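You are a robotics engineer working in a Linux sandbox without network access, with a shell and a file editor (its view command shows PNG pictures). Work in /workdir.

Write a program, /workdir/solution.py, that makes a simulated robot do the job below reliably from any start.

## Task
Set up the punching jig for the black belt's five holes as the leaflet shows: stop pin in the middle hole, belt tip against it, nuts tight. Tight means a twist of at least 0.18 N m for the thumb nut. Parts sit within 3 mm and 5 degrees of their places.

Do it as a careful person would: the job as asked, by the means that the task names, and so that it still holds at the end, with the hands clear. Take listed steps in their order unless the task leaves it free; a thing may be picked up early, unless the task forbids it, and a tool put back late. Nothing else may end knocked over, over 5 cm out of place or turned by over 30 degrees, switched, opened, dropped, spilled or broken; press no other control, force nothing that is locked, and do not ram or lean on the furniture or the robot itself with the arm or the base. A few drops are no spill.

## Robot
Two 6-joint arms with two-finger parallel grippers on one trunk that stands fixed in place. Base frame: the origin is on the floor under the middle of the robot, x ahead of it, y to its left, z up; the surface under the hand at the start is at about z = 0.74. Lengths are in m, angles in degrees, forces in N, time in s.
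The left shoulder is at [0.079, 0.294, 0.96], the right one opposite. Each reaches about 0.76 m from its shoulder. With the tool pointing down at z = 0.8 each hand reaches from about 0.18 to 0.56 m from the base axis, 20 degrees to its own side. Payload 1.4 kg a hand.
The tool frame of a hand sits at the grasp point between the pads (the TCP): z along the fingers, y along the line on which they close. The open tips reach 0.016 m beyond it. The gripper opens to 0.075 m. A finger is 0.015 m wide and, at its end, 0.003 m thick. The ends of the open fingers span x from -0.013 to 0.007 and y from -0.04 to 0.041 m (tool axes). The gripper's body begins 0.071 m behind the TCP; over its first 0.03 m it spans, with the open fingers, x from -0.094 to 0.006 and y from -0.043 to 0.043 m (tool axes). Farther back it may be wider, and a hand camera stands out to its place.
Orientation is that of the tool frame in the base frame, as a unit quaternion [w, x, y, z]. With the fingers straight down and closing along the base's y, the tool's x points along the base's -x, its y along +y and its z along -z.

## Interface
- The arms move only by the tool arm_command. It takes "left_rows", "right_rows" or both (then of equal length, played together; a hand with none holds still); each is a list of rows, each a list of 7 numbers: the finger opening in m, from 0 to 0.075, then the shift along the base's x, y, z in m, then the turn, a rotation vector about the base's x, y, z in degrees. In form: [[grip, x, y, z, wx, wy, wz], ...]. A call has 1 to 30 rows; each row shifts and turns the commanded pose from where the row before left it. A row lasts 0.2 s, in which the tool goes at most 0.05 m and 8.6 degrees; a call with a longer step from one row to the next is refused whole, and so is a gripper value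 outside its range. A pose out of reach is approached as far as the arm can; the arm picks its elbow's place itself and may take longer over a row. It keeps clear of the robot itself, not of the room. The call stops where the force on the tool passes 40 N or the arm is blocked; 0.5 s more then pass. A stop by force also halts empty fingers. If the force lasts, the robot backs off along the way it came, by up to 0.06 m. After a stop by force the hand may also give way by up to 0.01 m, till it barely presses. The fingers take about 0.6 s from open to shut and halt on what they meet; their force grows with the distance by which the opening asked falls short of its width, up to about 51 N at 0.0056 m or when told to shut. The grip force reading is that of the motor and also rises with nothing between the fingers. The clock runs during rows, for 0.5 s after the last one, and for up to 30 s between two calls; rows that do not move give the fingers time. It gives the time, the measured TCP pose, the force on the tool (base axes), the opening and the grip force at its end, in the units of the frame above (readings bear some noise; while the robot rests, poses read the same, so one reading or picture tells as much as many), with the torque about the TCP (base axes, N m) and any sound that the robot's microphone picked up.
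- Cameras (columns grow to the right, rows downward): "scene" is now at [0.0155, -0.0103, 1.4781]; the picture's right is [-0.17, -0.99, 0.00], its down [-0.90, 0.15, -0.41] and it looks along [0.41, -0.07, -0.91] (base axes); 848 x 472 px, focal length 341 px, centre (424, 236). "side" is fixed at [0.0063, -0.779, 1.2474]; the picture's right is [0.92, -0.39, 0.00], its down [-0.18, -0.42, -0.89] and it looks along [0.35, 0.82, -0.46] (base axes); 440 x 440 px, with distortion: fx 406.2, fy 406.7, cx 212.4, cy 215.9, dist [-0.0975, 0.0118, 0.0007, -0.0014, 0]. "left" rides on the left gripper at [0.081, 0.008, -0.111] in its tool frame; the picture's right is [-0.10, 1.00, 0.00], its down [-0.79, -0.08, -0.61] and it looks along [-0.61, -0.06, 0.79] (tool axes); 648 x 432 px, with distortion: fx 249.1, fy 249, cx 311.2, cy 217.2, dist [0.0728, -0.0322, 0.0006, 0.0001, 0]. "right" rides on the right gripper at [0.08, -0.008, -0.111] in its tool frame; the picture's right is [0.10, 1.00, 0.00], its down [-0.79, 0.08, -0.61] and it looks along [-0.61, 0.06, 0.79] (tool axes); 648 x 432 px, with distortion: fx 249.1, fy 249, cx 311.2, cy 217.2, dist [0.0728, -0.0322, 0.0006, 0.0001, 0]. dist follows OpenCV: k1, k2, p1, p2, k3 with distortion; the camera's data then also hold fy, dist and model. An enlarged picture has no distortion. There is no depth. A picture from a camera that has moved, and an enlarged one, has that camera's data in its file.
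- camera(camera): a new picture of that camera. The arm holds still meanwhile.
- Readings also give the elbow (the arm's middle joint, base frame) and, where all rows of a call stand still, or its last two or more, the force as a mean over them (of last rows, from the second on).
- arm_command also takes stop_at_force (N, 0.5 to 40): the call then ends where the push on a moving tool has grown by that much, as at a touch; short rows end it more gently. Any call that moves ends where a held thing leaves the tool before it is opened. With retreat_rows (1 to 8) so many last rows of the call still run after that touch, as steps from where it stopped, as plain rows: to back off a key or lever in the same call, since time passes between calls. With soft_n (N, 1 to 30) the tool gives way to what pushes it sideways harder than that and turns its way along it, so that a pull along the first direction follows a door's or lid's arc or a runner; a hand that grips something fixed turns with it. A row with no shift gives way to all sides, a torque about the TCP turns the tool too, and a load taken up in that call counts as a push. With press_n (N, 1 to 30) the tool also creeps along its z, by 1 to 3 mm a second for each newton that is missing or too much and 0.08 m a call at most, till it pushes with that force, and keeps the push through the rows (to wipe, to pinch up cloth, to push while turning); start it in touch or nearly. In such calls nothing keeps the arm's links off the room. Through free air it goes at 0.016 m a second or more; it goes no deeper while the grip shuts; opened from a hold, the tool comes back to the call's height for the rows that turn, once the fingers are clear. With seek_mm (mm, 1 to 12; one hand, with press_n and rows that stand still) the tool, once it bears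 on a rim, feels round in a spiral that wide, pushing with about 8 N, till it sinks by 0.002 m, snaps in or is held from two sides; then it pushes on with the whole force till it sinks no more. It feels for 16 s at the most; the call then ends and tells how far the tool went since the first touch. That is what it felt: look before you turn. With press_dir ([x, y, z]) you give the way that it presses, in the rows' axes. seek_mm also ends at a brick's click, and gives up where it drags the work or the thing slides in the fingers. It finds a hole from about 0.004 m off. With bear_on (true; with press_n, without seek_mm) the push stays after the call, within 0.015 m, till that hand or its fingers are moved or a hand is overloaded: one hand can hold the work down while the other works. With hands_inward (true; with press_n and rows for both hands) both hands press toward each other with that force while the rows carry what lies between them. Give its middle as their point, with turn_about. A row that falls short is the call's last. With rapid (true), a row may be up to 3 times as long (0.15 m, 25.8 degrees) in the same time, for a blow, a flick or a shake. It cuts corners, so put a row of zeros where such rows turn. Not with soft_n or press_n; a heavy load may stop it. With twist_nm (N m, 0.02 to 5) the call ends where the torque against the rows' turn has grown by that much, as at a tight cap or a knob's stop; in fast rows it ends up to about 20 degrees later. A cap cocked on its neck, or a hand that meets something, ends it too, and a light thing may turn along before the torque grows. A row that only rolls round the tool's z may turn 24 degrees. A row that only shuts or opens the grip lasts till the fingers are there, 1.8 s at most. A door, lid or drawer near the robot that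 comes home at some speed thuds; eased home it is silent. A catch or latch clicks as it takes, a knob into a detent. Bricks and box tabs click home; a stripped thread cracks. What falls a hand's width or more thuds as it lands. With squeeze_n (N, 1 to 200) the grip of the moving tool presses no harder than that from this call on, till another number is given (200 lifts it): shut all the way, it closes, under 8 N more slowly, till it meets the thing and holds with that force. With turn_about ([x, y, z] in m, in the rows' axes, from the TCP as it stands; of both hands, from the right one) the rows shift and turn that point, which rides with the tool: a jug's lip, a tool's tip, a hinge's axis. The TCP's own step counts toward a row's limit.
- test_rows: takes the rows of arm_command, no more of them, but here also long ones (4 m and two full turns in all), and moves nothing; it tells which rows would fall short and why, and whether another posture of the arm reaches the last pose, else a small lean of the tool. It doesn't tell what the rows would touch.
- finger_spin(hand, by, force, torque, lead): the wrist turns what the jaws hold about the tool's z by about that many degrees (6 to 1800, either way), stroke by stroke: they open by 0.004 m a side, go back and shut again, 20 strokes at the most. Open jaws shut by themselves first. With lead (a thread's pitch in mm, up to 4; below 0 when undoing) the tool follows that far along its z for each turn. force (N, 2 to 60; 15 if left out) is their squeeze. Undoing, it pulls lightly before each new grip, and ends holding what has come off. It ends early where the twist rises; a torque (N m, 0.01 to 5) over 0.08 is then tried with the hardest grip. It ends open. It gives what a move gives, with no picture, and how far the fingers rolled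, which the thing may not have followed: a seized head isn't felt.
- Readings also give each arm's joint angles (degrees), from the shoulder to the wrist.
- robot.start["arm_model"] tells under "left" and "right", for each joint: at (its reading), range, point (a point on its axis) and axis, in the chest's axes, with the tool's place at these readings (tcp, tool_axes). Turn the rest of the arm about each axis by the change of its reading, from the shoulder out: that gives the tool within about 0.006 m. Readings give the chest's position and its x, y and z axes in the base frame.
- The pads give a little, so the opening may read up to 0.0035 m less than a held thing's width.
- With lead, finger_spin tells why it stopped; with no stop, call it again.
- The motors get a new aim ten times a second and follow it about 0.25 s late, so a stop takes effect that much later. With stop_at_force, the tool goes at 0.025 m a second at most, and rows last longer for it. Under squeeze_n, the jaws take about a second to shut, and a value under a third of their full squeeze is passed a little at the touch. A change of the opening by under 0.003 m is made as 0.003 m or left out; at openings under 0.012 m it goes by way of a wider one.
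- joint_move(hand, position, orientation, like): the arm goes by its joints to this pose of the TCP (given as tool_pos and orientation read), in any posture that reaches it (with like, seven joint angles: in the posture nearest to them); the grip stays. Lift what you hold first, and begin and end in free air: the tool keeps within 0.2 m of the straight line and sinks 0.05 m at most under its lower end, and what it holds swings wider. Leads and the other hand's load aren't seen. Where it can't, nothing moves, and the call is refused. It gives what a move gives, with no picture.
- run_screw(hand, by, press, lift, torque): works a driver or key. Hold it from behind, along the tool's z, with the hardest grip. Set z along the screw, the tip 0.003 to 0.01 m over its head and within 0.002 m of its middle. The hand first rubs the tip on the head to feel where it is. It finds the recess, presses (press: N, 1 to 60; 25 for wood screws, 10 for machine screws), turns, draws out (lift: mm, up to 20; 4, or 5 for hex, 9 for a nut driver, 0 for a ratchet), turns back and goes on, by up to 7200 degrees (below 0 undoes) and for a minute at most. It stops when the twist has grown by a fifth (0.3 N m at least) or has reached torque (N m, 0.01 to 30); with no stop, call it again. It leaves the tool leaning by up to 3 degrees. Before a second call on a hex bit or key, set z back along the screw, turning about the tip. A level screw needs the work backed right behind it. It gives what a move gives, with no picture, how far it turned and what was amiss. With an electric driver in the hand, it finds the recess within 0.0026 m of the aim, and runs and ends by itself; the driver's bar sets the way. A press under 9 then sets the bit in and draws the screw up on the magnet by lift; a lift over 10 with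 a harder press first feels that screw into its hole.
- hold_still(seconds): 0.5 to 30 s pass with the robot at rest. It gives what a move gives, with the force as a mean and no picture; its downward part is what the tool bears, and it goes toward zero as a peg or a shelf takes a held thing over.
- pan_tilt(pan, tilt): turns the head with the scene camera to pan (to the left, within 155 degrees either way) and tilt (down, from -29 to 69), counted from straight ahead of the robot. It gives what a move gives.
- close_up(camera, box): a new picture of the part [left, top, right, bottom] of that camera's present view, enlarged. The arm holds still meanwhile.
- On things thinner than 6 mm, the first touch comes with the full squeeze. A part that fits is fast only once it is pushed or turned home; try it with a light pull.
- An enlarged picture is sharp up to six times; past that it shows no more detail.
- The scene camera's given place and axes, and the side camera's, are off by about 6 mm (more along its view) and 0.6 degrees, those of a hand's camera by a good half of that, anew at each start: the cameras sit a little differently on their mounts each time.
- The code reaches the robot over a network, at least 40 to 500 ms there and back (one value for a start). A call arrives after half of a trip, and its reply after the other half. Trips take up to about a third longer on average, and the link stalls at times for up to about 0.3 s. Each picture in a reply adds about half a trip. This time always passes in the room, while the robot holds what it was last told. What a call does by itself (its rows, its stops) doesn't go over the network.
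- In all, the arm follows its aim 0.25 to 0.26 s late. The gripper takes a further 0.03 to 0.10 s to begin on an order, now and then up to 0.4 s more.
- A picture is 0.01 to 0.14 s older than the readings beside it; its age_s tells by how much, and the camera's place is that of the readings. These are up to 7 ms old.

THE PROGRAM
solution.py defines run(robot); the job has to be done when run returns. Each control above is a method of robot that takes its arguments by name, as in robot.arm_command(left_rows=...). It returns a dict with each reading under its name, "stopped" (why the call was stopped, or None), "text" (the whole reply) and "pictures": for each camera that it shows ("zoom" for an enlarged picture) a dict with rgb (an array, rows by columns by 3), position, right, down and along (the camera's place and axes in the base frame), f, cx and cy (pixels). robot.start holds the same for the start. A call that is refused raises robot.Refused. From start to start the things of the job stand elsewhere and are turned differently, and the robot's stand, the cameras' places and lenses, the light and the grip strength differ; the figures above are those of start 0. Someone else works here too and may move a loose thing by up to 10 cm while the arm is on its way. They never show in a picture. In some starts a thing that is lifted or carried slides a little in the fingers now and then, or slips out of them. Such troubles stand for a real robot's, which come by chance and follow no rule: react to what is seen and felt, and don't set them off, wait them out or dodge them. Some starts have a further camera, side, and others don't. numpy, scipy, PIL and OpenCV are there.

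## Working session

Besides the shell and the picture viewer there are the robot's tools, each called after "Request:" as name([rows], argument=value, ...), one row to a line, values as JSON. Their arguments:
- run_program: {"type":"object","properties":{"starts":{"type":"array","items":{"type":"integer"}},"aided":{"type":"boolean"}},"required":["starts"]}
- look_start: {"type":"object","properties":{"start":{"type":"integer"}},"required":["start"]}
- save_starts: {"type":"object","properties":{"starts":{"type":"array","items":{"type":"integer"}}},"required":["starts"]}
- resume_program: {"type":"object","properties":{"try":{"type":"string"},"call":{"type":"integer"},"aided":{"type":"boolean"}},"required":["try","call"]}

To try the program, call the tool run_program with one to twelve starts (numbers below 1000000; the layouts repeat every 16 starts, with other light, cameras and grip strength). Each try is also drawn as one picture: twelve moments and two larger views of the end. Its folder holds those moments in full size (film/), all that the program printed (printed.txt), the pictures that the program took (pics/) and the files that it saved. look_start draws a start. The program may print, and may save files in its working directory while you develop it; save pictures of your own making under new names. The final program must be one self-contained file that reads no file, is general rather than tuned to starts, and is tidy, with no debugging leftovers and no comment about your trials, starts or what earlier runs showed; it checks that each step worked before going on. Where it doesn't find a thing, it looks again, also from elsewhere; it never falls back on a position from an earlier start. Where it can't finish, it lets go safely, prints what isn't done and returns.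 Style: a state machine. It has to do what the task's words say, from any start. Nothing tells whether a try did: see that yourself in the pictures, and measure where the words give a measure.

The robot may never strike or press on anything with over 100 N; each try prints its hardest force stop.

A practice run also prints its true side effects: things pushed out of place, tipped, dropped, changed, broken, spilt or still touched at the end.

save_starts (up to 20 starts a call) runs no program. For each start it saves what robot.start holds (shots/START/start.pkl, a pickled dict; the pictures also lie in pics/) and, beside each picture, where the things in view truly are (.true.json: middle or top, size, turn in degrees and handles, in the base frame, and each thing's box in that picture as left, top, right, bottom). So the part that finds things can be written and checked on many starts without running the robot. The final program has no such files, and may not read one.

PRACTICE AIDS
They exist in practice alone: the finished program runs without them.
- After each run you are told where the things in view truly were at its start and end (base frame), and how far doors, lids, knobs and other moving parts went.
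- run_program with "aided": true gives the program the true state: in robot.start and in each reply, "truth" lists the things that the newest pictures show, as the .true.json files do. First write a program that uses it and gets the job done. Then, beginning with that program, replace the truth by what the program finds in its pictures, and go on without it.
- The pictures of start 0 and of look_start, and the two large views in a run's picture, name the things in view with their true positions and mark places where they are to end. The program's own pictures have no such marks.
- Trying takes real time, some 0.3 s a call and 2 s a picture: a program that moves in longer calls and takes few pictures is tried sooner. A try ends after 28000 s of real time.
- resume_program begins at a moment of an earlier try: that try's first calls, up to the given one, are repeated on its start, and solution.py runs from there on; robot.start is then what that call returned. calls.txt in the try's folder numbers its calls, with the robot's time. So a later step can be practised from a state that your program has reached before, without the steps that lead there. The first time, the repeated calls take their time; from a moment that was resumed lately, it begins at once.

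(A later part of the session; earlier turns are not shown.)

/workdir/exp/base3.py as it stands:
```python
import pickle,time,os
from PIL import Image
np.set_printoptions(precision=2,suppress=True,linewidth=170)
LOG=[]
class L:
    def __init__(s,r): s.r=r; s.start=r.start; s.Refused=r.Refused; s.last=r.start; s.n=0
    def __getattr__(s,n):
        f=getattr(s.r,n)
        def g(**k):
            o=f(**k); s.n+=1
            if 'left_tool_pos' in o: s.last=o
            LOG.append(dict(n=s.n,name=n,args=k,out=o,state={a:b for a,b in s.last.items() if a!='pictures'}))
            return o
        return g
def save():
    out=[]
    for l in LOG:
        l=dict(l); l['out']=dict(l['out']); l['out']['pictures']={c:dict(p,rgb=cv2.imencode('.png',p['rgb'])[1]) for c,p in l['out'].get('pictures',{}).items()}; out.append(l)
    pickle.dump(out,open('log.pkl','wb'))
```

Request:
run_program(starts=[0,3,4,6,7,10,13,15])

```text
start 0: the program ran to its end; ended at 1511 s after 929 calls; force stops 0; side effects: none; picture: runs/017_start0/film.png
truly, at the start (base frame, m): punching pad middle [0.464, 0.278, 0.745], turned 129.0 degrees; stop pin middle [0.425, -0.262, 0.754], turned 14.0 degrees; pointed belt blank middle [0.243, -0.081, 0.77], turned -108.0 degrees; punch guide middle [0.267, 0.252, 0.754], turned -64.0 degrees; drive punch middle [0.47, -0.233, 0.782], turned -90.0 degrees; drive punch middle [0.47, -0.269, 0.782], turned -90.0 degrees; drive punch middle [0.47, -0.305, 0.782], turned -90.0 degrees; drive punch middle [0.47, -0.341, 0.782], turned -90.0 degrees; drive punch middle [0.47, -0.377, 0.782], turned -90.0 degrees; striking bar middle [0.493, 0.168, 0.749], turned 179.0 degrees; thumb nut middle [0.329, -0.185, 0.747], turned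 -115.0 degrees; thumb nut middle [0.264, -0.359, 0.747], turned -118.0 degrees; leather washer middle [0.36, 0.433, 0.745], turned -90.0 degrees; leather washer middle [0.285, 0.433, 0.745], turned -90.0 degrees; brass pommel middle [0.435, 0.433, 0.749], turned -90.0 degrees; leather washer middle [0.36, 0.497, 0.745], turned -90.0 degrees
truly, at the end (base frame, m): punching pad middle [0.395, -0.02, 0.755], turned 90.0 degrees; stop pin middle [0.395, 0.094, 0.765], turned -135.0 degrees; pointed belt blank middle [0.395, -0.04, 0.79], turned -90.0 degrees; punch guide middle [0.395, -0.02, 0.778], turned -90.0 degrees; drive punch middle [0.395, 0.025, 0.799], turned 105.0 degrees; drive punch middle [0.395, 0.002, 0.799], turned 90.0 degrees; drive punch middle [0.395, -0.019, 0.799], turned 105.0 degrees; drive punch middle [0.395, -0.042, 0.799], turned -60.0 degrees; drive punch middle [0.395, -0.064, 0.799], turned -74.0 degrees; striking bar middle [0.396, -0.019, 0.837], turned 90.0 degrees; thumb nut middle [0.426, 0.04, 0.799], turned 143.0 degrees; thumb nut middle [0.364, -0.08, 0.799], turned -142.0 degrees; brass buckle prong middle [0.282, -0.554, 0.751], turned to -0.0 degrees (shut 0.0, open 75.0); brass buckle middle [0.287, -0.598, 0.744], turned -84.0 degrees; leather washer middle [0.285, 0.561, 0.745], turned -90.0 degrees; leather washer middle [0.285, 0.497, 0.745], turned -90.0 degrees
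truly, parts that move: brass buckle prong turns from 0 (shut) to 75 (open) degrees: -0 at the start, -0 to -0 on the way, -0 at the end

start 3: the program ran to its end; ended at 423 s after 291 calls; force stops 0; side effects: none; picture: runs/017_start3/film.png
truly, at the start (base frame, m): punching pad middle [0.473, 0.151, 0.745], turned 93.0 degrees; stop pin middle [0.542, -0.257, 0.754], turned 89.0 degrees; pointed belt blank middle [0.297, -0.201, 0.77], turned -89.0 degrees; punch guide middle [0.3, 0.127, 0.754], turned -125.0 degrees; drive punch middle [0.52, -0.333, 0.782], turned -90.0 degrees; drive punch middle [0.52, -0.369, 0.782], turned -90.0 degrees; drive punch middle [0.52, -0.405, 0.782], turned -90.0 degrees; drive punch middle [0.52, -0.441, 0.782], turned -90.0 degrees; drive punch middle [0.52, -0.477, 0.782], turned -90.0 degrees; striking bar middle [0.56, 0.059, 0.749], turned 61.0 degrees; thumb nut middle [0.354, -0.192, 0.747], turned 102.0 degrees; thumb nut middle [0.34, -0.411, 0.747], turned 119.0 degrees; brass buckle prong middle [0.332, -0.654, 0.751], turned to -0.0 degrees (shut 0.0, open 75.0); leather washer middle [0.335, 0.333, 0.745], turned -90.0 degrees; brass buckle middle [0.337, -0.698, 0.744], turned -84.0 degrees; leather washer middle [0.41, 0.333, 0.745], turned -90.0 degrees
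truly, at the end (base frame, m): punching pad middle [0.445, -0.121, 0.755], turned 90.0 degrees; stop pin middle [0.542, -0.257, 0.754], turned 89.0 degrees; pointed belt blank middle [0.297, -0.201, 0.77], turned -89.0 degrees; punch guide middle [0.3, 0.127, 0.754], turned -125.0 degrees; drive punch middle [0.52, -0.333, 0.782], turned -90.0 degrees; drive punch middle [0.52, -0.369, 0.782], turned -90.0 degrees; drive punch middle [0.52, -0.405, 0.782], turned -90.0 degrees; drive punch middle [0.52, -0.441, 0.782], turned -90.0 degrees; drive punch middle [0.52, -0.477, 0.782], turned -90.0 degrees; striking bar middle [0.56, 0.059, 0.749], turned 61.0 degrees; thumb nut middle [0.354, -0.192, 0.747], turned 102.0 degrees; thumb nut middle [0.34, -0.411, 0.747], turned 119.0 degrees; leather washer middle [0.335, 0.525, 0.745], turned -90.0 degrees; leather washer middle [0.335, 0.461, 0.745], turned -90.0 degrees; brass buckle prong middle [0.332, -0.654, 0.751], turned to -0.0 degrees (shut 0.0, open 75.0); brass buckle middle [0.337, -0.698, 0.744], turned -84.0 degrees
truly, parts that move: brass buckle prong turns from 0 (shut) to 75 (open) degrees: -0 at the start, -0 to -0 on the way, -0 at the end
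approach: the pad is not where it was
approach: the right arm has no clear way
approach: the right arm has no clear way
approach: the right arm has no clear way
approach: the right arm has no clear way
approach: the right arm has no clear way
approach: the right arm has no clear way
approach: the right arm has no clear way
approach: the right arm has no clear way
approach: the right arm has no clear way
not done: placing the stop pin
not done: placing the belt
not done: placing the guide
not done: placing the thumb nut
not done: placing the thumb nut
not done: placing the punch
not done: placing the punch
not done: placing the punch
not done: placing the punch
not done: placing the punch
not done: placing the striking bar

start 4: the program ran to its end; ended at 2343 s after 1155 calls; force stops 0; side effects: none; picture: runs/017_start4/film.png
truly, at the start (base frame, m): punching pad middle [0.452, 0.325, 0.745], turned -168.0 degrees; stop pin middle [0.323, -0.096, 0.754], turned -23.0 degrees; pointed belt blank middle [0.254, 0.01, 0.77], turned -96.0 degrees; punch guide middle [0.317, 0.251, 0.754], turned -83.0 degrees; drive punch middle [0.47, -0.233, 0.782], turned -90.0 degrees; drive punch middle [0.47, -0.269, 0.782], turned -90.0 degrees; drive punch middle [0.47, -0.305, 0.782], turned -90.0 degrees; drive punch middle [0.47, -0.341, 0.782], turned -90.0 degrees; drive punch middle [0.47, -0.377, 0.782], turned -90.0 degrees; striking bar middle [0.507, 0.087, 0.749], turned 71.0 degrees; thumb nut middle [0.179, -0.148, 0.747], turned 133.0 degrees; thumb nut middle [0.373, -0.341, 0.747], turned -81.0 degrees; brass buckle prong middle [0.282, -0.554, 0.751], turned to -0.0 degrees (shut 0.0, open 75.0); brass buckle middle [0.287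, -0.598, 0.744], turned -84.0 degrees; belt keeper middle [0.405, -0.57, 0.747], turned -75.0 degrees; leather washer middle [0.36, 0.433, 0.745], turned -90.0 degrees
truly, at the end (base frame, m): punching pad middle [0.395, -0.02, 0.755], turned 90.0 degrees; stop pin middle [0.395, 0.094, 0.765], turned 36.0 degrees; pointed belt blank middle [0.396, -0.04, 0.79], turned -90.0 degrees; punch guide middle [0.394, -0.02, 0.778], turned 90.0 degrees; drive punch middle [0.47, -0.233, 0.782], turned -90.0 degrees; drive punch middle [0.47, -0.269, 0.782], turned -90.0 degrees; drive punch middle [0.47, -0.305, 0.782], turned -90.0 degrees; drive punch middle [0.47, -0.341, 0.782], turned -90.0 degrees; drive punch middle [0.47, -0.377, 0.782], turned -90.0 degrees; striking bar middle [0.507, 0.087, 0.749], turned 71.0 degrees; thumb nut middle [0.179, -0.148, 0.747], turned 133.0 degrees; thumb nut middle [0.426, 0.04, 0.799], turned 132.0 degrees; brass buckle prong middle [0.282, -0.554, 0.751], turned to -0.0 degrees (shut 0.0, open 75.0); leather washer middle [0.285, 0.561, 0.745], turned -90.0 degrees; brass buckle middle [0.287, -0.598, 0.744], turned -84.0 degrees; leather washer middle [0.285, 0.497, 0.745], turned -90.0 degrees
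truly, parts that move: brass buckle prong turns from 0 (shut) to 75 (open) degrees: -0 at the start, -0 to -0 on the way, -0 at the end
approach: the thumb nut is not where it was
approach: the thumb nut is not where it was
scout: the thumb nut is not to be seen
scout: the thumb nut is not to be seen
scout: the thumb nut is not to be seen
scout: the thumb nut is not to be seen
scout: the thumb nut is not to be seen
scout: the thumb nut is not to be seen
scout: the thumb nut is not to be seen
not done: placing the thumb nut
not done: placing the punch
not done: placing the punch
not done: placing the punch
not done: placing the punch
not done: placing the punch
not done: placing the striking bar

start 6: the program ran to its end; ended at 396 s after 219 calls; force stops 0; side effects: none; picture: runs/017_start6/film.png
truly, at the start (base frame, m): punching pad middle [0.529, 0.256, 0.745], turned 159.0 degrees; stop pin middle [0.539, -0.197, 0.754], turned 135.0 degrees; pointed belt blank middle [0.252, -0.105, 0.77], turned 91.0 degrees; punch guide middle [0.297, 0.203, 0.754], turned 122.0 degrees; drive punch middle [0.47, -0.283, 0.782], turned -90.0 degrees; drive punch middle [0.47, -0.319, 0.782], turned -90.0 degrees; drive punch middle [0.47, -0.355, 0.782], turned -90.0 degrees; drive punch middle [0.47, -0.391, 0.782], turned -90.0 degrees; drive punch middle [0.47, -0.427, 0.782], turned -90.0 degrees; striking bar middle [0.455, 0.143, 0.749], turned 135.0 degrees; thumb nut middle [0.27, -0.314, 0.747], turned 129.0 degrees; thumb nut middle [0.362, -0.445, 0.747], turned -104.0 degrees; brass buckle prong middle [0.282, -0.604, 0.751], turned to -0.0 degrees (shut 0.0, open 75.0); leather washer middle [0.36, 0.383, 0.745], turned -90.0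 degrees; brass buckle middle [0.287, -0.648, 0.744], turned -84.0 degrees; leather washer middle [0.285, 0.383, 0.745], turned -90.0 degrees
truly, at the end (base frame, m): punching pad middle [0.396, -0.071, 0.755], turned 90.0 degrees; stop pin middle [0.539, -0.197, 0.754], turned 135.0 degrees; pointed belt blank middle [0.252, -0.105, 0.77], turned 91.0 degrees; punch guide middle [0.297, 0.203, 0.754], turned 122.0 degrees; drive punch middle [0.47, -0.283, 0.782], turned -90.0 degrees; drive punch middle [0.47, -0.319, 0.782], turned -90.0 degrees; drive punch middle [0.47, -0.355, 0.782], turned -90.0 degrees; drive punch middle [0.47, -0.391, 0.782], turned -90.0 degrees; drive punch middle [0.47, -0.427, 0.782], turned -90.0 degrees; striking bar middle [0.455, 0.143, 0.749], turned 135.0 degrees; thumb nut middle [0.27, -0.314, 0.747], turned 129.0 degrees; thumb nut middle [0.362, -0.445, 0.747], turned -104.0 degrees; leather washer middle [0.285, 0.575, 0.745], turned -90.0 degrees; leather washer middle [0.285, 0.511, 0.745], turned -90.0 degrees; brass buckle prong middle [0.282, -0.604, 0.751], turned to -0.0 degrees (shut 0.0, open 75.0); brass buckle middle [0.287, -0.648, 0.744], turned -84.0 degrees
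truly, parts that move: brass buckle prong turns from 0 (shut) to 75 (open) degrees: -0 at the start, -0 to -0 on the way, -0 at the end
approach: the right arm has no clear way
approach: the right arm has no clear way
approach: the right arm has no clear way
approach: the right arm has no clear way
approach: the right arm has no clear way
approach: the right arm has no clear way
approach: the right arm has no clear way
approach: the right arm has no clear way
approach: the right arm has no clear way
not done: placing the stop pin
not done: placing the belt
not done: placing the guide
not done: placing the thumb nut
not done: placing the thumb nut
not done: placing the punch
not done: placing the punch
not done: placing the punch
not done: placing the punch
not done: placing the punch
not done: placing the striking bar

start 7: the program ran to its end; ended at 1249 s after 658 calls; force stops 0; side effects: none; picture: runs/017_start7/film.png
truly, at the start (base frame, m): punching pad middle [0.466, 0.227, 0.745], turned 22.0 degrees; stop pin middle [0.377, -0.163, 0.748], turned -177.0 degrees; pointed belt blank middle [0.25, 0.007, 0.77], turned -95.0 degrees; punch guide middle [0.259, 0.293, 0.754], turned -72.0 degrees; drive punch middle [0.47, -0.183, 0.782], turned -90.0 degrees; drive punch middle [0.47, -0.219, 0.782], turned -90.0 degrees; drive punch middle [0.47, -0.255, 0.782], turned -90.0 degrees; drive punch middle [0.47, -0.291, 0.782], turned -90.0 degrees; drive punch middle [0.47, -0.327, 0.782], turned -90.0 degrees; striking bar middle [0.52, 0.388, 0.749], turned 40.0 degrees; thumb nut middle [0.293, -0.182, 0.747], turned 180.0 degrees; thumb nut middle [0.356, -0.314, 0.747], turned -175.0 degrees; brass buckle prong middle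 [0.282, -0.504, 0.751], turned to -0.0 degrees (shut 0.0, open 75.0); brass buckle middle [0.287, -0.548, 0.744], turned -84.0 degrees; belt keeper middle [0.405, -0.52, 0.747], turned -75.0 degrees; leather washer middle [0.285, 0.483, 0.745], turned -90.0 degrees
truly, at the end (base frame, m): punching pad middle [0.395, 0.03, 0.755], turned -90.0 degrees; stop pin middle [0.377, -0.163, 0.748], turned -177.0 degrees; pointed belt blank middle [0.25, 0.007, 0.77], turned -95.0 degrees; punch guide middle [0.259, 0.293, 0.754], turned -72.0 degrees; drive punch middle [0.47, -0.183, 0.782], turned -90.0 degrees; drive punch middle [0.47, -0.219, 0.782], turned -90.0 degrees; drive punch middle [0.47, -0.255, 0.782], turned -90.0 degrees; drive punch middle [0.47, -0.291, 0.782], turned -90.0 degrees; drive punch middle [0.47, -0.327, 0.782], turned -90.0 degrees; striking bar middle [0.52, 0.388, 0.749], turned 40.0 degrees; thumb nut middle [0.293, -0.182, 0.747], turned 180.0 degrees; thumb nut middle [0.356, -0.314, 0.747], turned -175.0 degrees; brass buckle prong middle [0.282, -0.504, 0.751], turned to -0.0 degrees (shut 0.0, open 75.0); leather washer middle [0.285, 0.547, 0.745], turned -90.0 degrees; brass buckle middle [0.287, -0.548, 0.744], turned -84.0 degrees; leather washer middle [0.285, 0.611, 0.745], turned -90.0 degrees
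truly, parts that move: brass buckle prong turns from 0 (shut) to 75 (open) degrees: -0 at the start, -0 to -0 on the way, -0 at the end
approach: the stop pin is not where it was
approach: the stop pin is not where it was
scout: the stop pin is not to be seen
scout: the stop pin is not to be seen
scout: the stop pin is not to be seen
scout: the stop pin is not to be seen
scout: the stop pin is not to be seen
scout: the stop pin is not to be seen
scout: the stop pin is not to be seen
not done: placing the stop pin
not done: placing the belt
not done: placing the guide
not done: placing the thumb nut
not done: placing the thumb nut
not done: placing the punch
not done: placing the punch
not done: placing the punch
not done: placing the punch
not done: placing the punch
not done: placing the striking bar

start 10: the program ran to its end; ended at 1833 s after 1130 calls; force stops 0; side effects: none; picture: runs/017_start10/film.png
truly, at the start (base frame, m): punching pad middle [0.456, 0.126, 0.745], turned -142.0 degrees; stop pin middle [0.368, -0.416, 0.754], turned -1.0 degrees; pointed belt blank middle [0.581, -0.47, 0.77], turned 131.0 degrees; punch guide middle [0.251, -0.057, 0.754], turned -100.0 degrees; drive punch middle [0.47, -0.333, 0.782], turned -90.0 degrees; drive punch middle [0.47, -0.369, 0.782], turned -90.0 degrees; drive punch middle [0.47, -0.405, 0.782], turned -90.0 degrees; drive punch middle [0.47, -0.441, 0.782], turned -90.0 degrees; drive punch middle [0.47, -0.477, 0.782], turned -90.0 degrees; striking bar middle [0.484, 0.231, 0.749], turned -151.0 degrees; thumb nut middle [0.188, -0.232, 0.747], turned -122.0 degrees; thumb nut middle [0.374, -0.46, 0.747], turned 106.0 degrees; leather washer middle [0.285, 0.333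, 0.745], turned -90.0 degrees; leather washer middle [0.36, 0.333, 0.745], turned -90.0 degrees; brass pommel middle [0.435, 0.333, 0.749], turned -90.0 degrees; leather washer middle [0.285, 0.397, 0.745], turned -90.0 degrees
truly, at the end (base frame, m): punching pad middle [0.396, -0.121, 0.755], turned 90.0 degrees; stop pin middle [0.395, -0.006, 0.765], turned -121.0 degrees; pointed belt blank middle [0.395, -0.14, 0.79], turned -90.0 degrees; punch guide middle [0.394, -0.12, 0.778], turned -90.0 degrees; drive punch middle [0.47, -0.333, 0.782], turned -90.0 degrees; drive punch middle [0.47, -0.369, 0.782], turned -90.0 degrees; drive punch middle [0.47, -0.405, 0.782], turned -90.0 degrees; drive punch middle [0.47, -0.441, 0.782], turned -90.0 degrees; drive punch middle [0.47, -0.477, 0.782], turned -90.0 degrees; striking bar middle [0.484, 0.231, 0.749], turned -151.0 degrees; thumb nut middle [0.188, -0.232, 0.747], turned -122.0 degrees; thumb nut middle [0.426, -0.06, 0.799], turned -72.0 degrees; leather washer middle [0.285, 0.525, 0.745], turned -90.0 degrees; brass buckle prong middle [0.282, -0.654, 0.751], turned to -0.0 degrees (shut 0.0, open 75.0); leather washer middle [0.285, 0.461, 0.745], turned -90.0 degrees; brass buckle middle [0.287, -0.698, 0.744], turned -84.0 degrees
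truly, parts that move: brass buckle prong turns from 0 (shut) to 75 (open) degrees: -0 at the start, -0 to -0 on the way, -0 at the end
approach: the thumb nut is not where it was
approach: the thumb nut is not where it was
scout: the thumb nut is not to be seen
scout: the thumb nut is not to be seen
scout: the thumb nut is not to be seen
scout: the thumb nut is not to be seen
scout: the thumb nut is not to be seen
scout: the thumb nut is not to be seen
scout: the thumb nut is not to be seen
not done: placing the thumb nut
not done: placing the punch
not done: placing the punch
not done: placing the punch
not done: placing the punch
not done: placing the punch
not done: placing the striking bar

start 13: the program ran to its end; ended at 1082 s after 845 calls; force stops 0; side effects: none; picture: runs/017_start13/film.png
truly, at the start (base frame, m): punching pad middle [0.526, 0.142, 0.745], turned -88.0 degrees; stop pin middle [0.488, -0.391, 0.754], turned 11.0 degrees; pointed belt blank middle [0.317, -0.132, 0.77], turned -106.0 degrees; punch guide middle [0.35, 0.094, 0.754], turned -93.0 degrees; drive punch middle [0.57, -0.333, 0.782], turned -90.0 degrees; drive punch middle [0.57, -0.369, 0.782], turned -90.0 degrees; drive punch middle [0.57, -0.405, 0.782], turned -90.0 degrees; drive punch middle [0.57, -0.441, 0.782], turned -90.0 degrees; drive punch middle [0.57, -0.477, 0.782], turned -90.0 degrees; striking bar middle [0.578, 0.115, 0.749], turned -91.0 degrees; thumb nut middle [0.422, -0.148, 0.747], turned -169.0 degrees; thumb nut middle [0.32, -0.433, 0.747], turned 164.0 degrees; leather washer middle [0.385, 0.333, 0.745], turned -90.0 degrees; leather washer middle [0.46, 0.333, 0.745], turned -90.0 degrees; leather washer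 middle [0.385, 0.397, 0.745], turned -90.0 degrees; brass buckle prong middle [0.382, -0.654, 0.751], turned to -0.0 degrees (shut 0.0, open 75.0)
truly, at the end (base frame, m): punching pad middle [0.495, -0.12, 0.755], turned -90.0 degrees; stop pin middle [0.495, -0.006, 0.765], turned -99.0 degrees; pointed belt blank middle [0.495, -0.14, 0.79], turned -90.0 degrees; punch guide middle [0.495, -0.12, 0.778], turned -90.0 degrees; drive punch middle [0.57, -0.333, 0.782], turned -90.0 degrees; drive punch middle [0.57, -0.369, 0.782], turned -90.0 degrees; drive punch middle [0.57, -0.405, 0.782], turned -90.0 degrees; drive punch middle [0.57, -0.441, 0.782], turned -90.0 degrees; drive punch middle [0.57, -0.477, 0.782], turned -90.0 degrees; striking bar middle [0.578, 0.115, 0.749], turned -91.0 degrees; thumb nut middle [0.526, -0.06, 0.799], turned 155.0 degrees; thumb nut middle [0.32, -0.433, 0.747], turned 164.0 degrees; leather washer middle [0.385, 0.525, 0.745], turned -90.0 degrees; leather washer middle [0.385, 0.461, 0.745], turned -90.0 degrees; brass buckle middle [0.387, -0.698, 0.744], turned -84.0 degrees; leather washer middle [0.385, 0.397, 0.745], turned -90.0 degrees
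truly, parts that move: brass buckle prong turns from 0 (shut) to 75 (open) degrees: -0 at the start, -0 to -0 on the way, -0 at the end
slide: the belt's tip does not meet the stop pin
slide: the belt's tip does not meet the stop pin
slide: the belt's tip does not meet the stop pin
slide: the belt's tip does not meet the stop pin
slide: the belt's tip does not meet the stop pin
slide: the belt's tip does not meet the stop pin
grasp: the right arm was stopped: stopped in row 5 (right hand): the held thing left the tool; the commanded pose is now the measured one
plan: no way was found to take the thumb nut to its place
plan: no way was found to take the thumb nut to its place
plan: no way was found to take the thumb nut to its place
plan: no way was found to take the thumb nut to its place
plan: no way was found to take the thumb nut to its place
plan: no way was found to take the thumb nut to its place
plan: no way was found to take the thumb nut to its place
plan: no way was found to take the thumb nut to its place
plan: no way was found to take the thumb nut to its place
not done: placing the thumb nut
not done: placing the punch
not done: placing the punch
not done: placing the punch
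not done: placing the punch
not done: placing the punch
not done: placing the striking bar

start 15: the program ran to its end; ended at 141 s after 114 calls; force stops 0; side effects: none; picture: runs/017_start15/film.png
truly, at the start (base frame, m): punching pad middle [0.603, 0.074, 0.745], turned -65.0 degrees; stop pin middle [0.429, -0.249, 0.754], turned 14.0 degrees; pointed belt blank middle [0.319, -0.12, 0.77], turned -89.0 degrees; punch guide middle [0.361, 0.178, 0.754], turned -69.0 degrees; drive punch middle [0.57, -0.283, 0.782], turned -90.0 degrees; drive punch middle [0.57, -0.319, 0.782], turned -90.0 degrees; drive punch middle [0.57, -0.355, 0.782], turned -90.0 degrees; drive punch middle [0.57, -0.391, 0.782], turned -90.0 degrees; drive punch middle [0.57, -0.427, 0.782], turned -90.0 degrees; striking bar middle [0.61, 0.291, 0.749], turned 115.0 degrees; thumb nut middle [0.382, -0.189, 0.747], turned 37.0 degrees; thumb nut middle [0.345, -0.346, 0.747], turned 47.0 degrees; brass buckle prong middle [0.382, -0.604, 0.751], turned to -0.0 degrees (shut 0.0, open 75.0); brass buckle middle [0.387, -0.648, 0.744], turned -84.0 degrees; belt keeper middle [0.505, -0.62, 0.747], turned -75.0 degrees; leather washer middle [0.385, 0.383, 0.745], turned -90.0 degrees
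truly, at the end (base frame, m): punching pad middle [0.603, 0.074, 0.745], turned -65.0 degrees; stop pin middle [0.429, -0.249, 0.754], turned 14.0 degrees; pointed belt blank middle [0.319, -0.12, 0.77], turned -89.0 degrees; punch guide middle [0.361, 0.178, 0.754], turned -69.0 degrees; drive punch middle [0.57, -0.283, 0.782], turned -90.0 degrees; drive punch middle [0.57, -0.319, 0.782], turned -90.0 degrees; drive punch middle [0.57, -0.355, 0.782], turned -90.0 degrees; drive punch middle [0.57, -0.391, 0.782], turned -90.0 degrees; drive punch middle [0.57, -0.427, 0.782], turned -90.0 degrees; striking bar middle [0.61, 0.291, 0.749], turned 115.0 degrees; thumb nut middle [0.382, -0.189, 0.747], turned 37.0 degrees; thumb nut middle [0.345, -0.346, 0.747], turned 47.0 degrees; leather washer middle [0.385, 0.575, 0.745], turned -90.0 degrees; leather washer middle [0.385, 0.511, 0.745], turned -90.0 degrees; brass buckle prong middle [0.382, -0.604, 0.751], turned to -0.0 degrees (shut 0.0, open 75.0); leather washer middle [0.385, 0.447, 0.745], turned -90.0 degrees
truly, parts that move: brass buckle prong turns from 0 (shut) to 75 (open) degrees: -0 at the start, -0 to -0 on the way, -0 at the end
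plan: no way was found to take the pad to its place
plan: no way was found to take the pad to its place
plan: no way was found to take the pad to its place
plan: no way was found to take the pad to its place
plan: no way was found to take the pad to its place
plan: no way was found to take the pad to its place
plan: no way was found to take the pad to its place
plan: no way was found to take the pad to its place
plan: no way was found to take the pad to its place
not done: placing the pad
not done: placing the stop pin
not done: placing the belt
not done: placing the guide
not done: placing the thumb nut
not done: placing the thumb nut
not done: placing the punch
not done: placing the punch
not done: placing the punch
not done: placing the punch
not done: placing the punch
not done: placing the striking bar
```

```bash
cd /workdir && ls && wc -l src/*.py && cat tools/build.sh
```

```text
__pycache__
debug.txt
exp
fits
pics
runs
shots
solution.py
src
start0
tools
  228 src/a_geom.py
  150 src/b_parts.py
  318 src/c_vision.py
   75 src/d_kin.py
  248 src/e_arm.py
  217 src/f_bench.py
  173 src/g_plan.py
  390 src/h_job.py
 1799 total
cd /workdir; cat src/*.py exp/base3.py exp/debug.py exp/$1.py > solution.py; python -m py_compile solution.py
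```

```bash
cd /workdir && cat src/a_geom.py src/b_parts.py
```

```text
import copy
import itertools
import re
from collections import namedtuple

import cv2
import numpy as np
from scipy.spatial import ConvexHull
from scipy.spatial.transform import Rotation

MM = 0.001
DEG = np.pi / 180
TABLE = 0.74
UP = np.array([0.0, 0.0, 1.0])

norm = np.linalg.norm
inv = np.linalg.inv


# ---------------------------------------------------------------- poses

def pose(p=(0, 0, 0), rot=None):
    T = np.eye(4)
    T[:3, 3] = p
    if rot is not None:
        T[:3, :3] = rot
    return T


def shift(x=0.0, y=0.0, z=0.0):
    return pose((x, y, z))


def raised(T, height):
    return shift(z=height) @ T


def rotation(vector):
    return cv2.Rodrigues(np.asarray(vector, float))[0]


def rotation_vector(rot):
    return Rotation.from_matrix(rot).as_rotvec()


def turn(axis, degrees):
    return pose(rot=rotation(np.eye(3)["xyz".index(axis)] * degrees * DEG))


def nudge(step):
    """The pose of a small step given as (shift, rotation vector)."""
    return pose(step[:3], rotation(step[3:]))


def step_of(T):
    return np.r_[T[:3, 3], rotation_vector(T[:3, :3])]


def carry_step(T):
    """The matrix that takes a step in the frame T to the frame in which T is given."""
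    A = np.zeros((6, 6))
    A[:3, :3] = A[3:, 3:] = T[:3, :3]
    A[:3, 3:] = np.cross(T[:3, 3], T[:3, :3], axisb=0, axisc=0)
    return A


def apply(T, points):
    return np.asarray(points) @ T[:3, :3].T + T[:3, 3]


def unit(v):
    return v / np.maximum(norm(v, axis=-1, keepdims=True), 1e-12)


def heading(T):
    return np.arctan2(T[1, 0], T[0, 0]) / DEG


def gap(A, B):
    """Distance in m and angle in degrees between two poses."""
    return norm(A[:3, 3] - B[:3, 3]), norm(rotation_vector(A[:3, :3].T @ B[:3, :3])) / DEG


def blend(A, B, share):
    rot = rotation(share * rotation_vector(B[:3, :3] @ A[:3, :3].T)) @ A[:3, :3]
    return pose(A[:3, 3] + share * (B[:3, 3] - A[:3, 3]), rot)


def frame_along(z, p=(0, 0, 0)):
    """The frame at p whose z is the given direction, turned no more than that needs."""
    z = unit(np.asarray(z, float))
    axis = np.cross(UP, z)
    axis = unit(axis) if norm(axis) > 1e-9 else np.array([1.0, 0, 0])
    return pose(p, rotation(axis * np.arccos(np.clip(z[2], -1, 1))))


def spread(mm, degrees):
    """A pose covariance from its standard deviations."""
    return np.diag(np.r_[np.ones(3) * mm * MM, np.ones(3) * degrees * DEG] ** 2)


# ---------------------------------------------------------------- shapes (sizes in mm)

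class Solid:
    """A convex piece of one material, with the straight edges that a camera may see."""

    at = np.eye(4)
    flat = False  # a mere mark on another piece's face
    sunk = 0.0  # how far behind that face it still shows

    def __init__(self, corners, material, lines=()):
        self.corners = np.asarray(corners, float) * MM
        self.material = material
        self.lines = [(np.array(a) * MM, np.array(b) * MM) for a, b in lines]
        planes = ConvexHull(self.corners).equations
        self.planes = planes[np.unique(planes.round(6) + 0.0, axis=0, return_index=True)[1]]
        self.middle = (self.corners.min(0) + self.corners.max(0)) / 2
        self.radius = norm(self.corners - self.middle, axis=1).max()

    def edges(self, eye, spacing):
        """Points along the edges, and the edges' directions there."""
        return sample_lines(self.lines, spacing)

    def moved(self, T):
        other = copy.copy(self)
        other.corners, other.middle = apply(T, self.corners), apply(T, self.middle)
        other.lines = [apply(T, line) for line in self.lines]
        other.planes, other.at = self.planes @ inv(T), T @ self.at
        return other

    def skin(self, spacing):
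        """Points all over the surface."""
        found = []
        for a, b, c in self.corners[ConvexHull(self.corners).simplices]:
            u, v = (np.linspace(0, 1, int(max(lengths) / spacing) + 2)
                    for lengths in ((norm(b - a), norm(c - a)), (norm(c - b),)))
            found.append((a + u[:, None, None] * (b - a + v[:, None] * (c - b))).reshape(-1, 3))
        found = np.vstack(found)
        return np.vstack([self.corners, found[np.unique((found / spacing).round(), axis=0, return_index=True)[1]]])


class Round(Solid):
    """A cylinder or cone frustum round the z of the frame `at`."""

    def __init__(self, x, y, z0, z1, d0, d1, material, at=np.eye(4)):
        self.at = at @ shift(x * MM, y * MM)
        self.rims = [(z0 * MM, d0 * MM / 2), (z1 * MM, d1 * MM / 2)]
        corners = np.vstack([self.rim(z, r, 16)[0] for z, r in self.rims])
        super().__init__(corners / MM, material)

    def rim(self, z, r, count):
        a = np.arange(count) * 2 * np.pi / count
        points = np.c_[r * np.cos(a), r * np.sin(a), np.full(count, z)]
        return apply(self.at, points), np.c_[-np.sin(a), np.cos(a), 0 * a] @ self.at[:3, :3].T

    def edges(self, eye, spacing):
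        rims = self.rims[1:] if self.flat else self.rims
        found = [self.rim(z, r, max(10, int(2 * np.pi * r / spacing))) for z, r in rims]
        (z0, r0), (z1, r1) = self.rims
        e = apply(inv(self.at), eye)
        reach = (r0 + (r1 - r0) * (e[2] - z0) / (z1 - z0)) / max(np.hypot(e[0], e[1]), 1e-9)
        if not self.flat and abs(reach) < 1:
            angles = np.arctan2(e[1], e[0]) + np.arccos(reach) * np.array([-1, 1])
            found.append(sample_lines(
                [apply(self.at, [[r * np.cos(a), r * np.sin(a), z] for z, r in self.rims]) for a in angles], spacing))
        return np.vstack([f[0] for f in found]), np.vstack([f[1] for f in found])


def sample_lines(lines, spacing):
    points, directions = [np.zeros((0, 3))], [np.zeros((0, 3))]
    for a, b in lines:
        count = int(norm(b - a) / spacing)
        points.append(a + (b - a) * ((np.arange(count) + 0.5) / max(count, 1))[:, None])
        directions.append(np.tile(unit(b - a), (count, 1)))
    return np.vstack(points), np.vstack(directions)


def prism(outline, z0, z1, material):
    low, high = ([(x, y, z) for x, y in outline] for z in (z0, z1))
    lines = [(ring[i - 1], ring[i]) for ring in (low, high) for i in range(len(ring))] + list(zip(low, high))
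    return Solid(low + high, material, lines)


def box(x0, x1, y0, y1, z0, z1, material):
    return prism([(x0, y0), (x1, y0), (x1, y1), (x0, y1)], z0, z1, material)


def mark(x, y, z, diameter, material, at=np.eye(4), depth=0.0):
    """A round spot on a face, or that far under it."""
    spot = Round(x, y, z - depth - 0.1, z - depth + 0.05, diameter, diameter, material, at)
    spot.flat, spot.sunk = True, 1.8 * depth * MM
    return spot


def bore(x, y, z, mouth, diameter, at=np.eye(4), materials=("bevel", "hole")):
    """The look of a chamfered hole."""
    return [mark(x, y, z, mouth, materials[0], at), mark(x, y, z, diameter, materials[1], at, (mouth - diameter) / 2)]


def lathe(x, y, profile, material, at=np.eye(4)):
    """A turned piece from its (height, diameter) profile."""
    return [Round(x, y, z0, z1, d0, d1, material, at)
            for (z0, d0), (z1, d1) in zip(profile, profile[1:]) if z1 > z0]


def cast(eye, rays, bodies):
    """Distance, material and normal of what each ray meets first; the table lies behind all."""
    depth = np.where(rays[:, 2] < -1e-6, (TABLE - 0.03 - eye[2]) / np.minimum(rays[:, 2], -1e-6), 9.0)
    depth = np.maximum(depth, 0.5)
    material = np.full(len(rays), "wood", object)
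    normal = np.tile(UP, (len(rays), 1))
    for solids, T in bodies:
        origin, local = apply(inv(T), eye), rays @ T[:3, :3]
        for solid in solids:
            to = solid.middle - origin
            near = np.flatnonzero((local @ to) ** 2 > to @ to - solid.radius ** 2)
            if not len(near):
                continue
            slope = local[near] @ solid.planes[:, :3].T
            slope[np.abs(slope) < 1e-9] = 1e-9
            t = -(solid.planes[:, :3] @ origin + solid.planes[:, 3]) / slope
            entries = np.where(slope < 0, t, -np.inf)
            entry = entries.max(1)
            hit = (entry < np.where(slope > 0, t, np.inf).min(1)) & (entry > 0) & (entry - solid.sunk < depth[near])
            index = near[hit]
            depth[index], material[index] = entry[hit] - solid.sunk, solid.material
            normal[index] = solid.planes[entries[hit].argmax(1), :3] @ T[:3, :3].T
    return depth, material, normal


# ---------------------------------------------------------------- the jig and its parts (sizes in mm)
# The jig's x runs along the channel from the stop to the belt's coil; its origin lies on the table
# under the pad's middle. Each part's frame is its middle, with the jig's axes when it is in place.

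PLATE_TOP, BED_TOP, BLOCK_TOP, STUD_TOP = 10.0, 20.1, 24.1, 61.4
STUDS = ((-60.0, 31.0), (60.0, -31.0))
STOP_X = -114.0
HOLE_PITCH, RACK_PITCH = 22.0, 36.0
THREAD_LENGTH, THREAD_PITCH = 7.0, 1.25
TIGHT_ENOUGH, TIGHT = 0.24, 0.33  # N m on a nut: the least that is accepted, and what is aimed for
IDLE_TWIST = 0.05  # what the wrist's friction adds to the reading
SIGNS = (-1, 1)


def jig_solids():
    solids = [box(-144.7, 159.6, -49.8, 49.8, 2, PLATE_TOP, "green"),
              box(-145.1, -66.3, -13.2, 13.2, PLATE_TOP, BED_TOP, "steel"),
              box(66.3, 84.9, -13.2, 13.2, PLATE_TOP, BED_TOP, "steel"),
              box(84.9, 154.8, -22, 22, PLATE_TOP, BED_TOP, "steel")]
    for a, b in itertools.product(SIGNS, SIGNS):
        solids.append(box(30.1 * a, 84.9 * a, 14 * b, 45.8 * b, PLATE_TOP, BLOCK_TOP, "green"))
        solids.append(mark(7 + 139 * a, 37 * b, PLATE_TOP + 0.7, 7.8, "steel"))
    for x, y in STUDS:
        solids += lathe(x, y, [(BLOCK_TOP, 7.7), (STUD_TOP - 2.8, 7.7), (STUD_TOP, 6)], "steel")
    for k in (-1, 0, 1):
        solids += bore(STOP_X + 16 * k, 0, BED_TOP, 9.8, 8.2)
    return solids


def guide_solids():
    solids = [box(-75, 75, -12, 12, -14, 14, "steel")]
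    for x, y in STUDS:
        s = np.sign(x)
        solids += [box(46 * s, 75 * s, -12 * s, -44 * s, -14, 14, "steel"), *bore(x, y, 14, 11, 9)]
    for k in range(-2, 3):
        solids += bore(HOLE_PITCH * k, 0, 14, 12.6, 10.8)
    return solids


def belt_solids():
    half = [(-126, 2.3), (-117.6, 8.2), (-104.6, 12.5), (97.5, 12.5)]
    coil = shift(97.5 * MM, 0, 0.3 * MM) @ turn("x", 90)
    return [prism(half + [(x, -y) for x, y in half[::-1]], -30, -26.6, "black"),
            Round(0, 0, -12.5, 12.5, 58.7, 58.7, "black", coil)]


def nut_solids():
    solids = lathe(0, 0, [(-7, 17), (-2.7, 17), (-2.7, 25.85), (6.2, 25.85), (7, 25.15)], "brass")
    for face in (np.eye(4), turn("x", 180)):
        solids.append(mark(0, 0, 7, 10.45, "brass bore", face))
    return solids


def pin_solids():
    return (lathe(0, 0, [(-14, 6), (-13, 7.6), (-5, 7.6)], "steel")
            + lathe(0, 0, [(-5, 16), (11, 16), (14, 13)], "red") + [mark(0, 0, 14, 13, "red top")])


def punch_solids():
    return (lathe(0, 0, [(-36, 5), (-28, 10.1), (34.7, 10.1)], "rod") + lathe(0, 0, [(34.7, 10.1), (36, 7.65)], "steel")
            + [mark(0, 0, 36, 3.85, "hole")])


class Kind:
    """What is known of a sort of thing before it is seen.

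    rests: how it may lie on the table, the steadiest first. turns: the turns about its z that leave it the same.
    width: its size between the fingers, which close along its y. pinches: (x, z) of the places
    to take it by, the best first. entry: how far it goes down from the first touch to its seat.
    """

    def __init__(self, name, solids, colour, rests, turns=(0,), width=0, pinches=(), entry=0, squeeze=200):
        self.name, self.solids, self.colour, self.rests = name, solids, colour, rests
        self.turns = [turn("z", angle) for angle in turns]
        self.round = len(self.turns) > 2
        self.width, self.entry, self.squeeze = width * MM, entry * MM, squeeze
        self.pinches = [np.array([x, 0, z]) * MM for x, z in pinches]
        self.skin = np.vstack([solid.skin(4 * MM) for solid in solids if not solid.flat])


def upright(height):
    return shift(z=height * MM)


def lying(height):
    return upright(height) @ turn("y", 90)


HALF_TURNS, ALL_TURNS = (0, 180), range(0, 360, 15)
JIG = Kind("jig", jig_solids(), "green", [upright(0)])
RACK = Kind("rack", [box(-98, 98, -19, 19, 0, 36, "walnut")], "walnut", [upright(0)], HALF_TURNS)
HOLDER = Kind("holder", [box(-26, 26, -18, 18, 0, 15, "walnut")], "walnut", [upright(0)], HALF_TURNS)
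PAD = Kind("pad", [box(-65, 65, -12.5, 12.5, -4.6, 4.6, "blue")], "blue", [upright(5)], HALF_TURNS,
           25, [(x, z) for z in (2.5, 4, 5.5) for x in (0, -8, 8)], 10)
PIN = Kind("stop pin", pin_solids(), "red", [lying(8), upright(14), upright(14) @ turn("y", 180)], ALL_TURNS,
           16, [(0, 3), (0, 6), (-2.5, 4), (2.5, 4), (-2.5, 8), (2.5, 8)], 9)
BELT = Kind("belt", belt_solids(), "black", [upright(30)], (0,), 25, [(97.5, 10), (97.5, 18)], 4, 35)
GUIDE = Kind("guide", guide_solids(), "steel", [upright(14)], HALF_TURNS, 24, [(0, -3), (0, 3)], 37.5)
NUT = Kind("thumb nut", nut_solids(), "brass", [upright(7), lying(13), upright(7) @ turn("y", 180)], ALL_TURNS, 26, [(0, 1.5), (0, 3), (0, 4.5)], 9.5)
PUNCH = Kind("punch", punch_solids(), "rod", [lying(5)], ALL_TURNS, 10,
             [(0, 20), (0, 24), (0, 28), (-5, 24), (5, 24)], 29)
BAR = Kind("striking bar", [box(-56, 56, -11, 11, -9, 9, "black")], "black", [upright(9)], HALF_TURNS,
           22, [(0, 0), (0, 3), (0, 5)], 8)


# ---------------------------------------------------------------- the hand (sizes in mm, tool frame)

FULL_OPENING = 0.075
FINGER_FRONT = 6.1
# z, x of the back edge, thickness
FINGER_SECTIONS = ((16, -6.4, 2.74), (-11.35, -26.8, 7.68), (-45, -40.4, 21.8))
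PINCH = np.array([-1.0, 0.0, 11.0]) * MM  # the middle of the pads' ends


def finger_solids(opening, material="hand", sections=FINGER_SECTIONS):
    solids, inner = [], opening / MM / 2 + 0.13
    for s in SIGNS:
        rings = [[(FINGER_FRONT, s * inner, z), (FINGER_FRONT, s * (inner + thick), z),
                  (back, s * (inner + thick), z), (back, s * inner, z)] for z, back, thick in sections]
        for a, b in zip(rings, rings[1:]):
            tip = [(a[0], a[1]), (a[0], a[3])] if a is rings[0] else []
            solids.append(Solid(a + b, material, [(a[1], b[1]), (a[3], b[3])] + tip))
    return solids


def hand_solids(opening):
    return finger_solids(opening) + [box(-97, 6, -45, 45, -90, -58, "hand")]


def hand_skins():
    """Points on the right finger, shut, and on the rest of the hand with some room round it."""
    fingers = finger_solids(0, sections=((16, -7, 3), (-11.35, -28, 8), (-27, -45, 14), (-39, -61, 20),
                                         (-46, -77, 23), (-50, -99, 26), (-64, -99, 26)))
    finger = np.vstack([solid.skin((2.5 if k == 0 else 7) * MM) for k, solid in enumerate(fingers[6:])])
    body = [box(-101, 9, -47, 47, -92, -58, "hand"), box(-15, 75, -16, 16, -135, -108, "hand"),
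            box(60, 108, -28, 28, -142, -98, "hand"), box(-90, 2, -46, 46, -260, -92, "hand")]
    return finger, np.vstack([solid.skin(spacing * MM) for solid, spacing in zip(body, (8, 12, 10, 22))])


FINGER_SKIN, BODY_SKIN = hand_skins()


def hand_skin(opening):
    finger = FINGER_SKIN + (0, opening / 2, 0)
    return np.vstack([finger, finger * (1, -1, 1), BODY_SKIN])


TRUNK = [box(-100, 166, -440, 440, 820, 880, "hand")]  # the slab that the arms stand on, in the base frame
```

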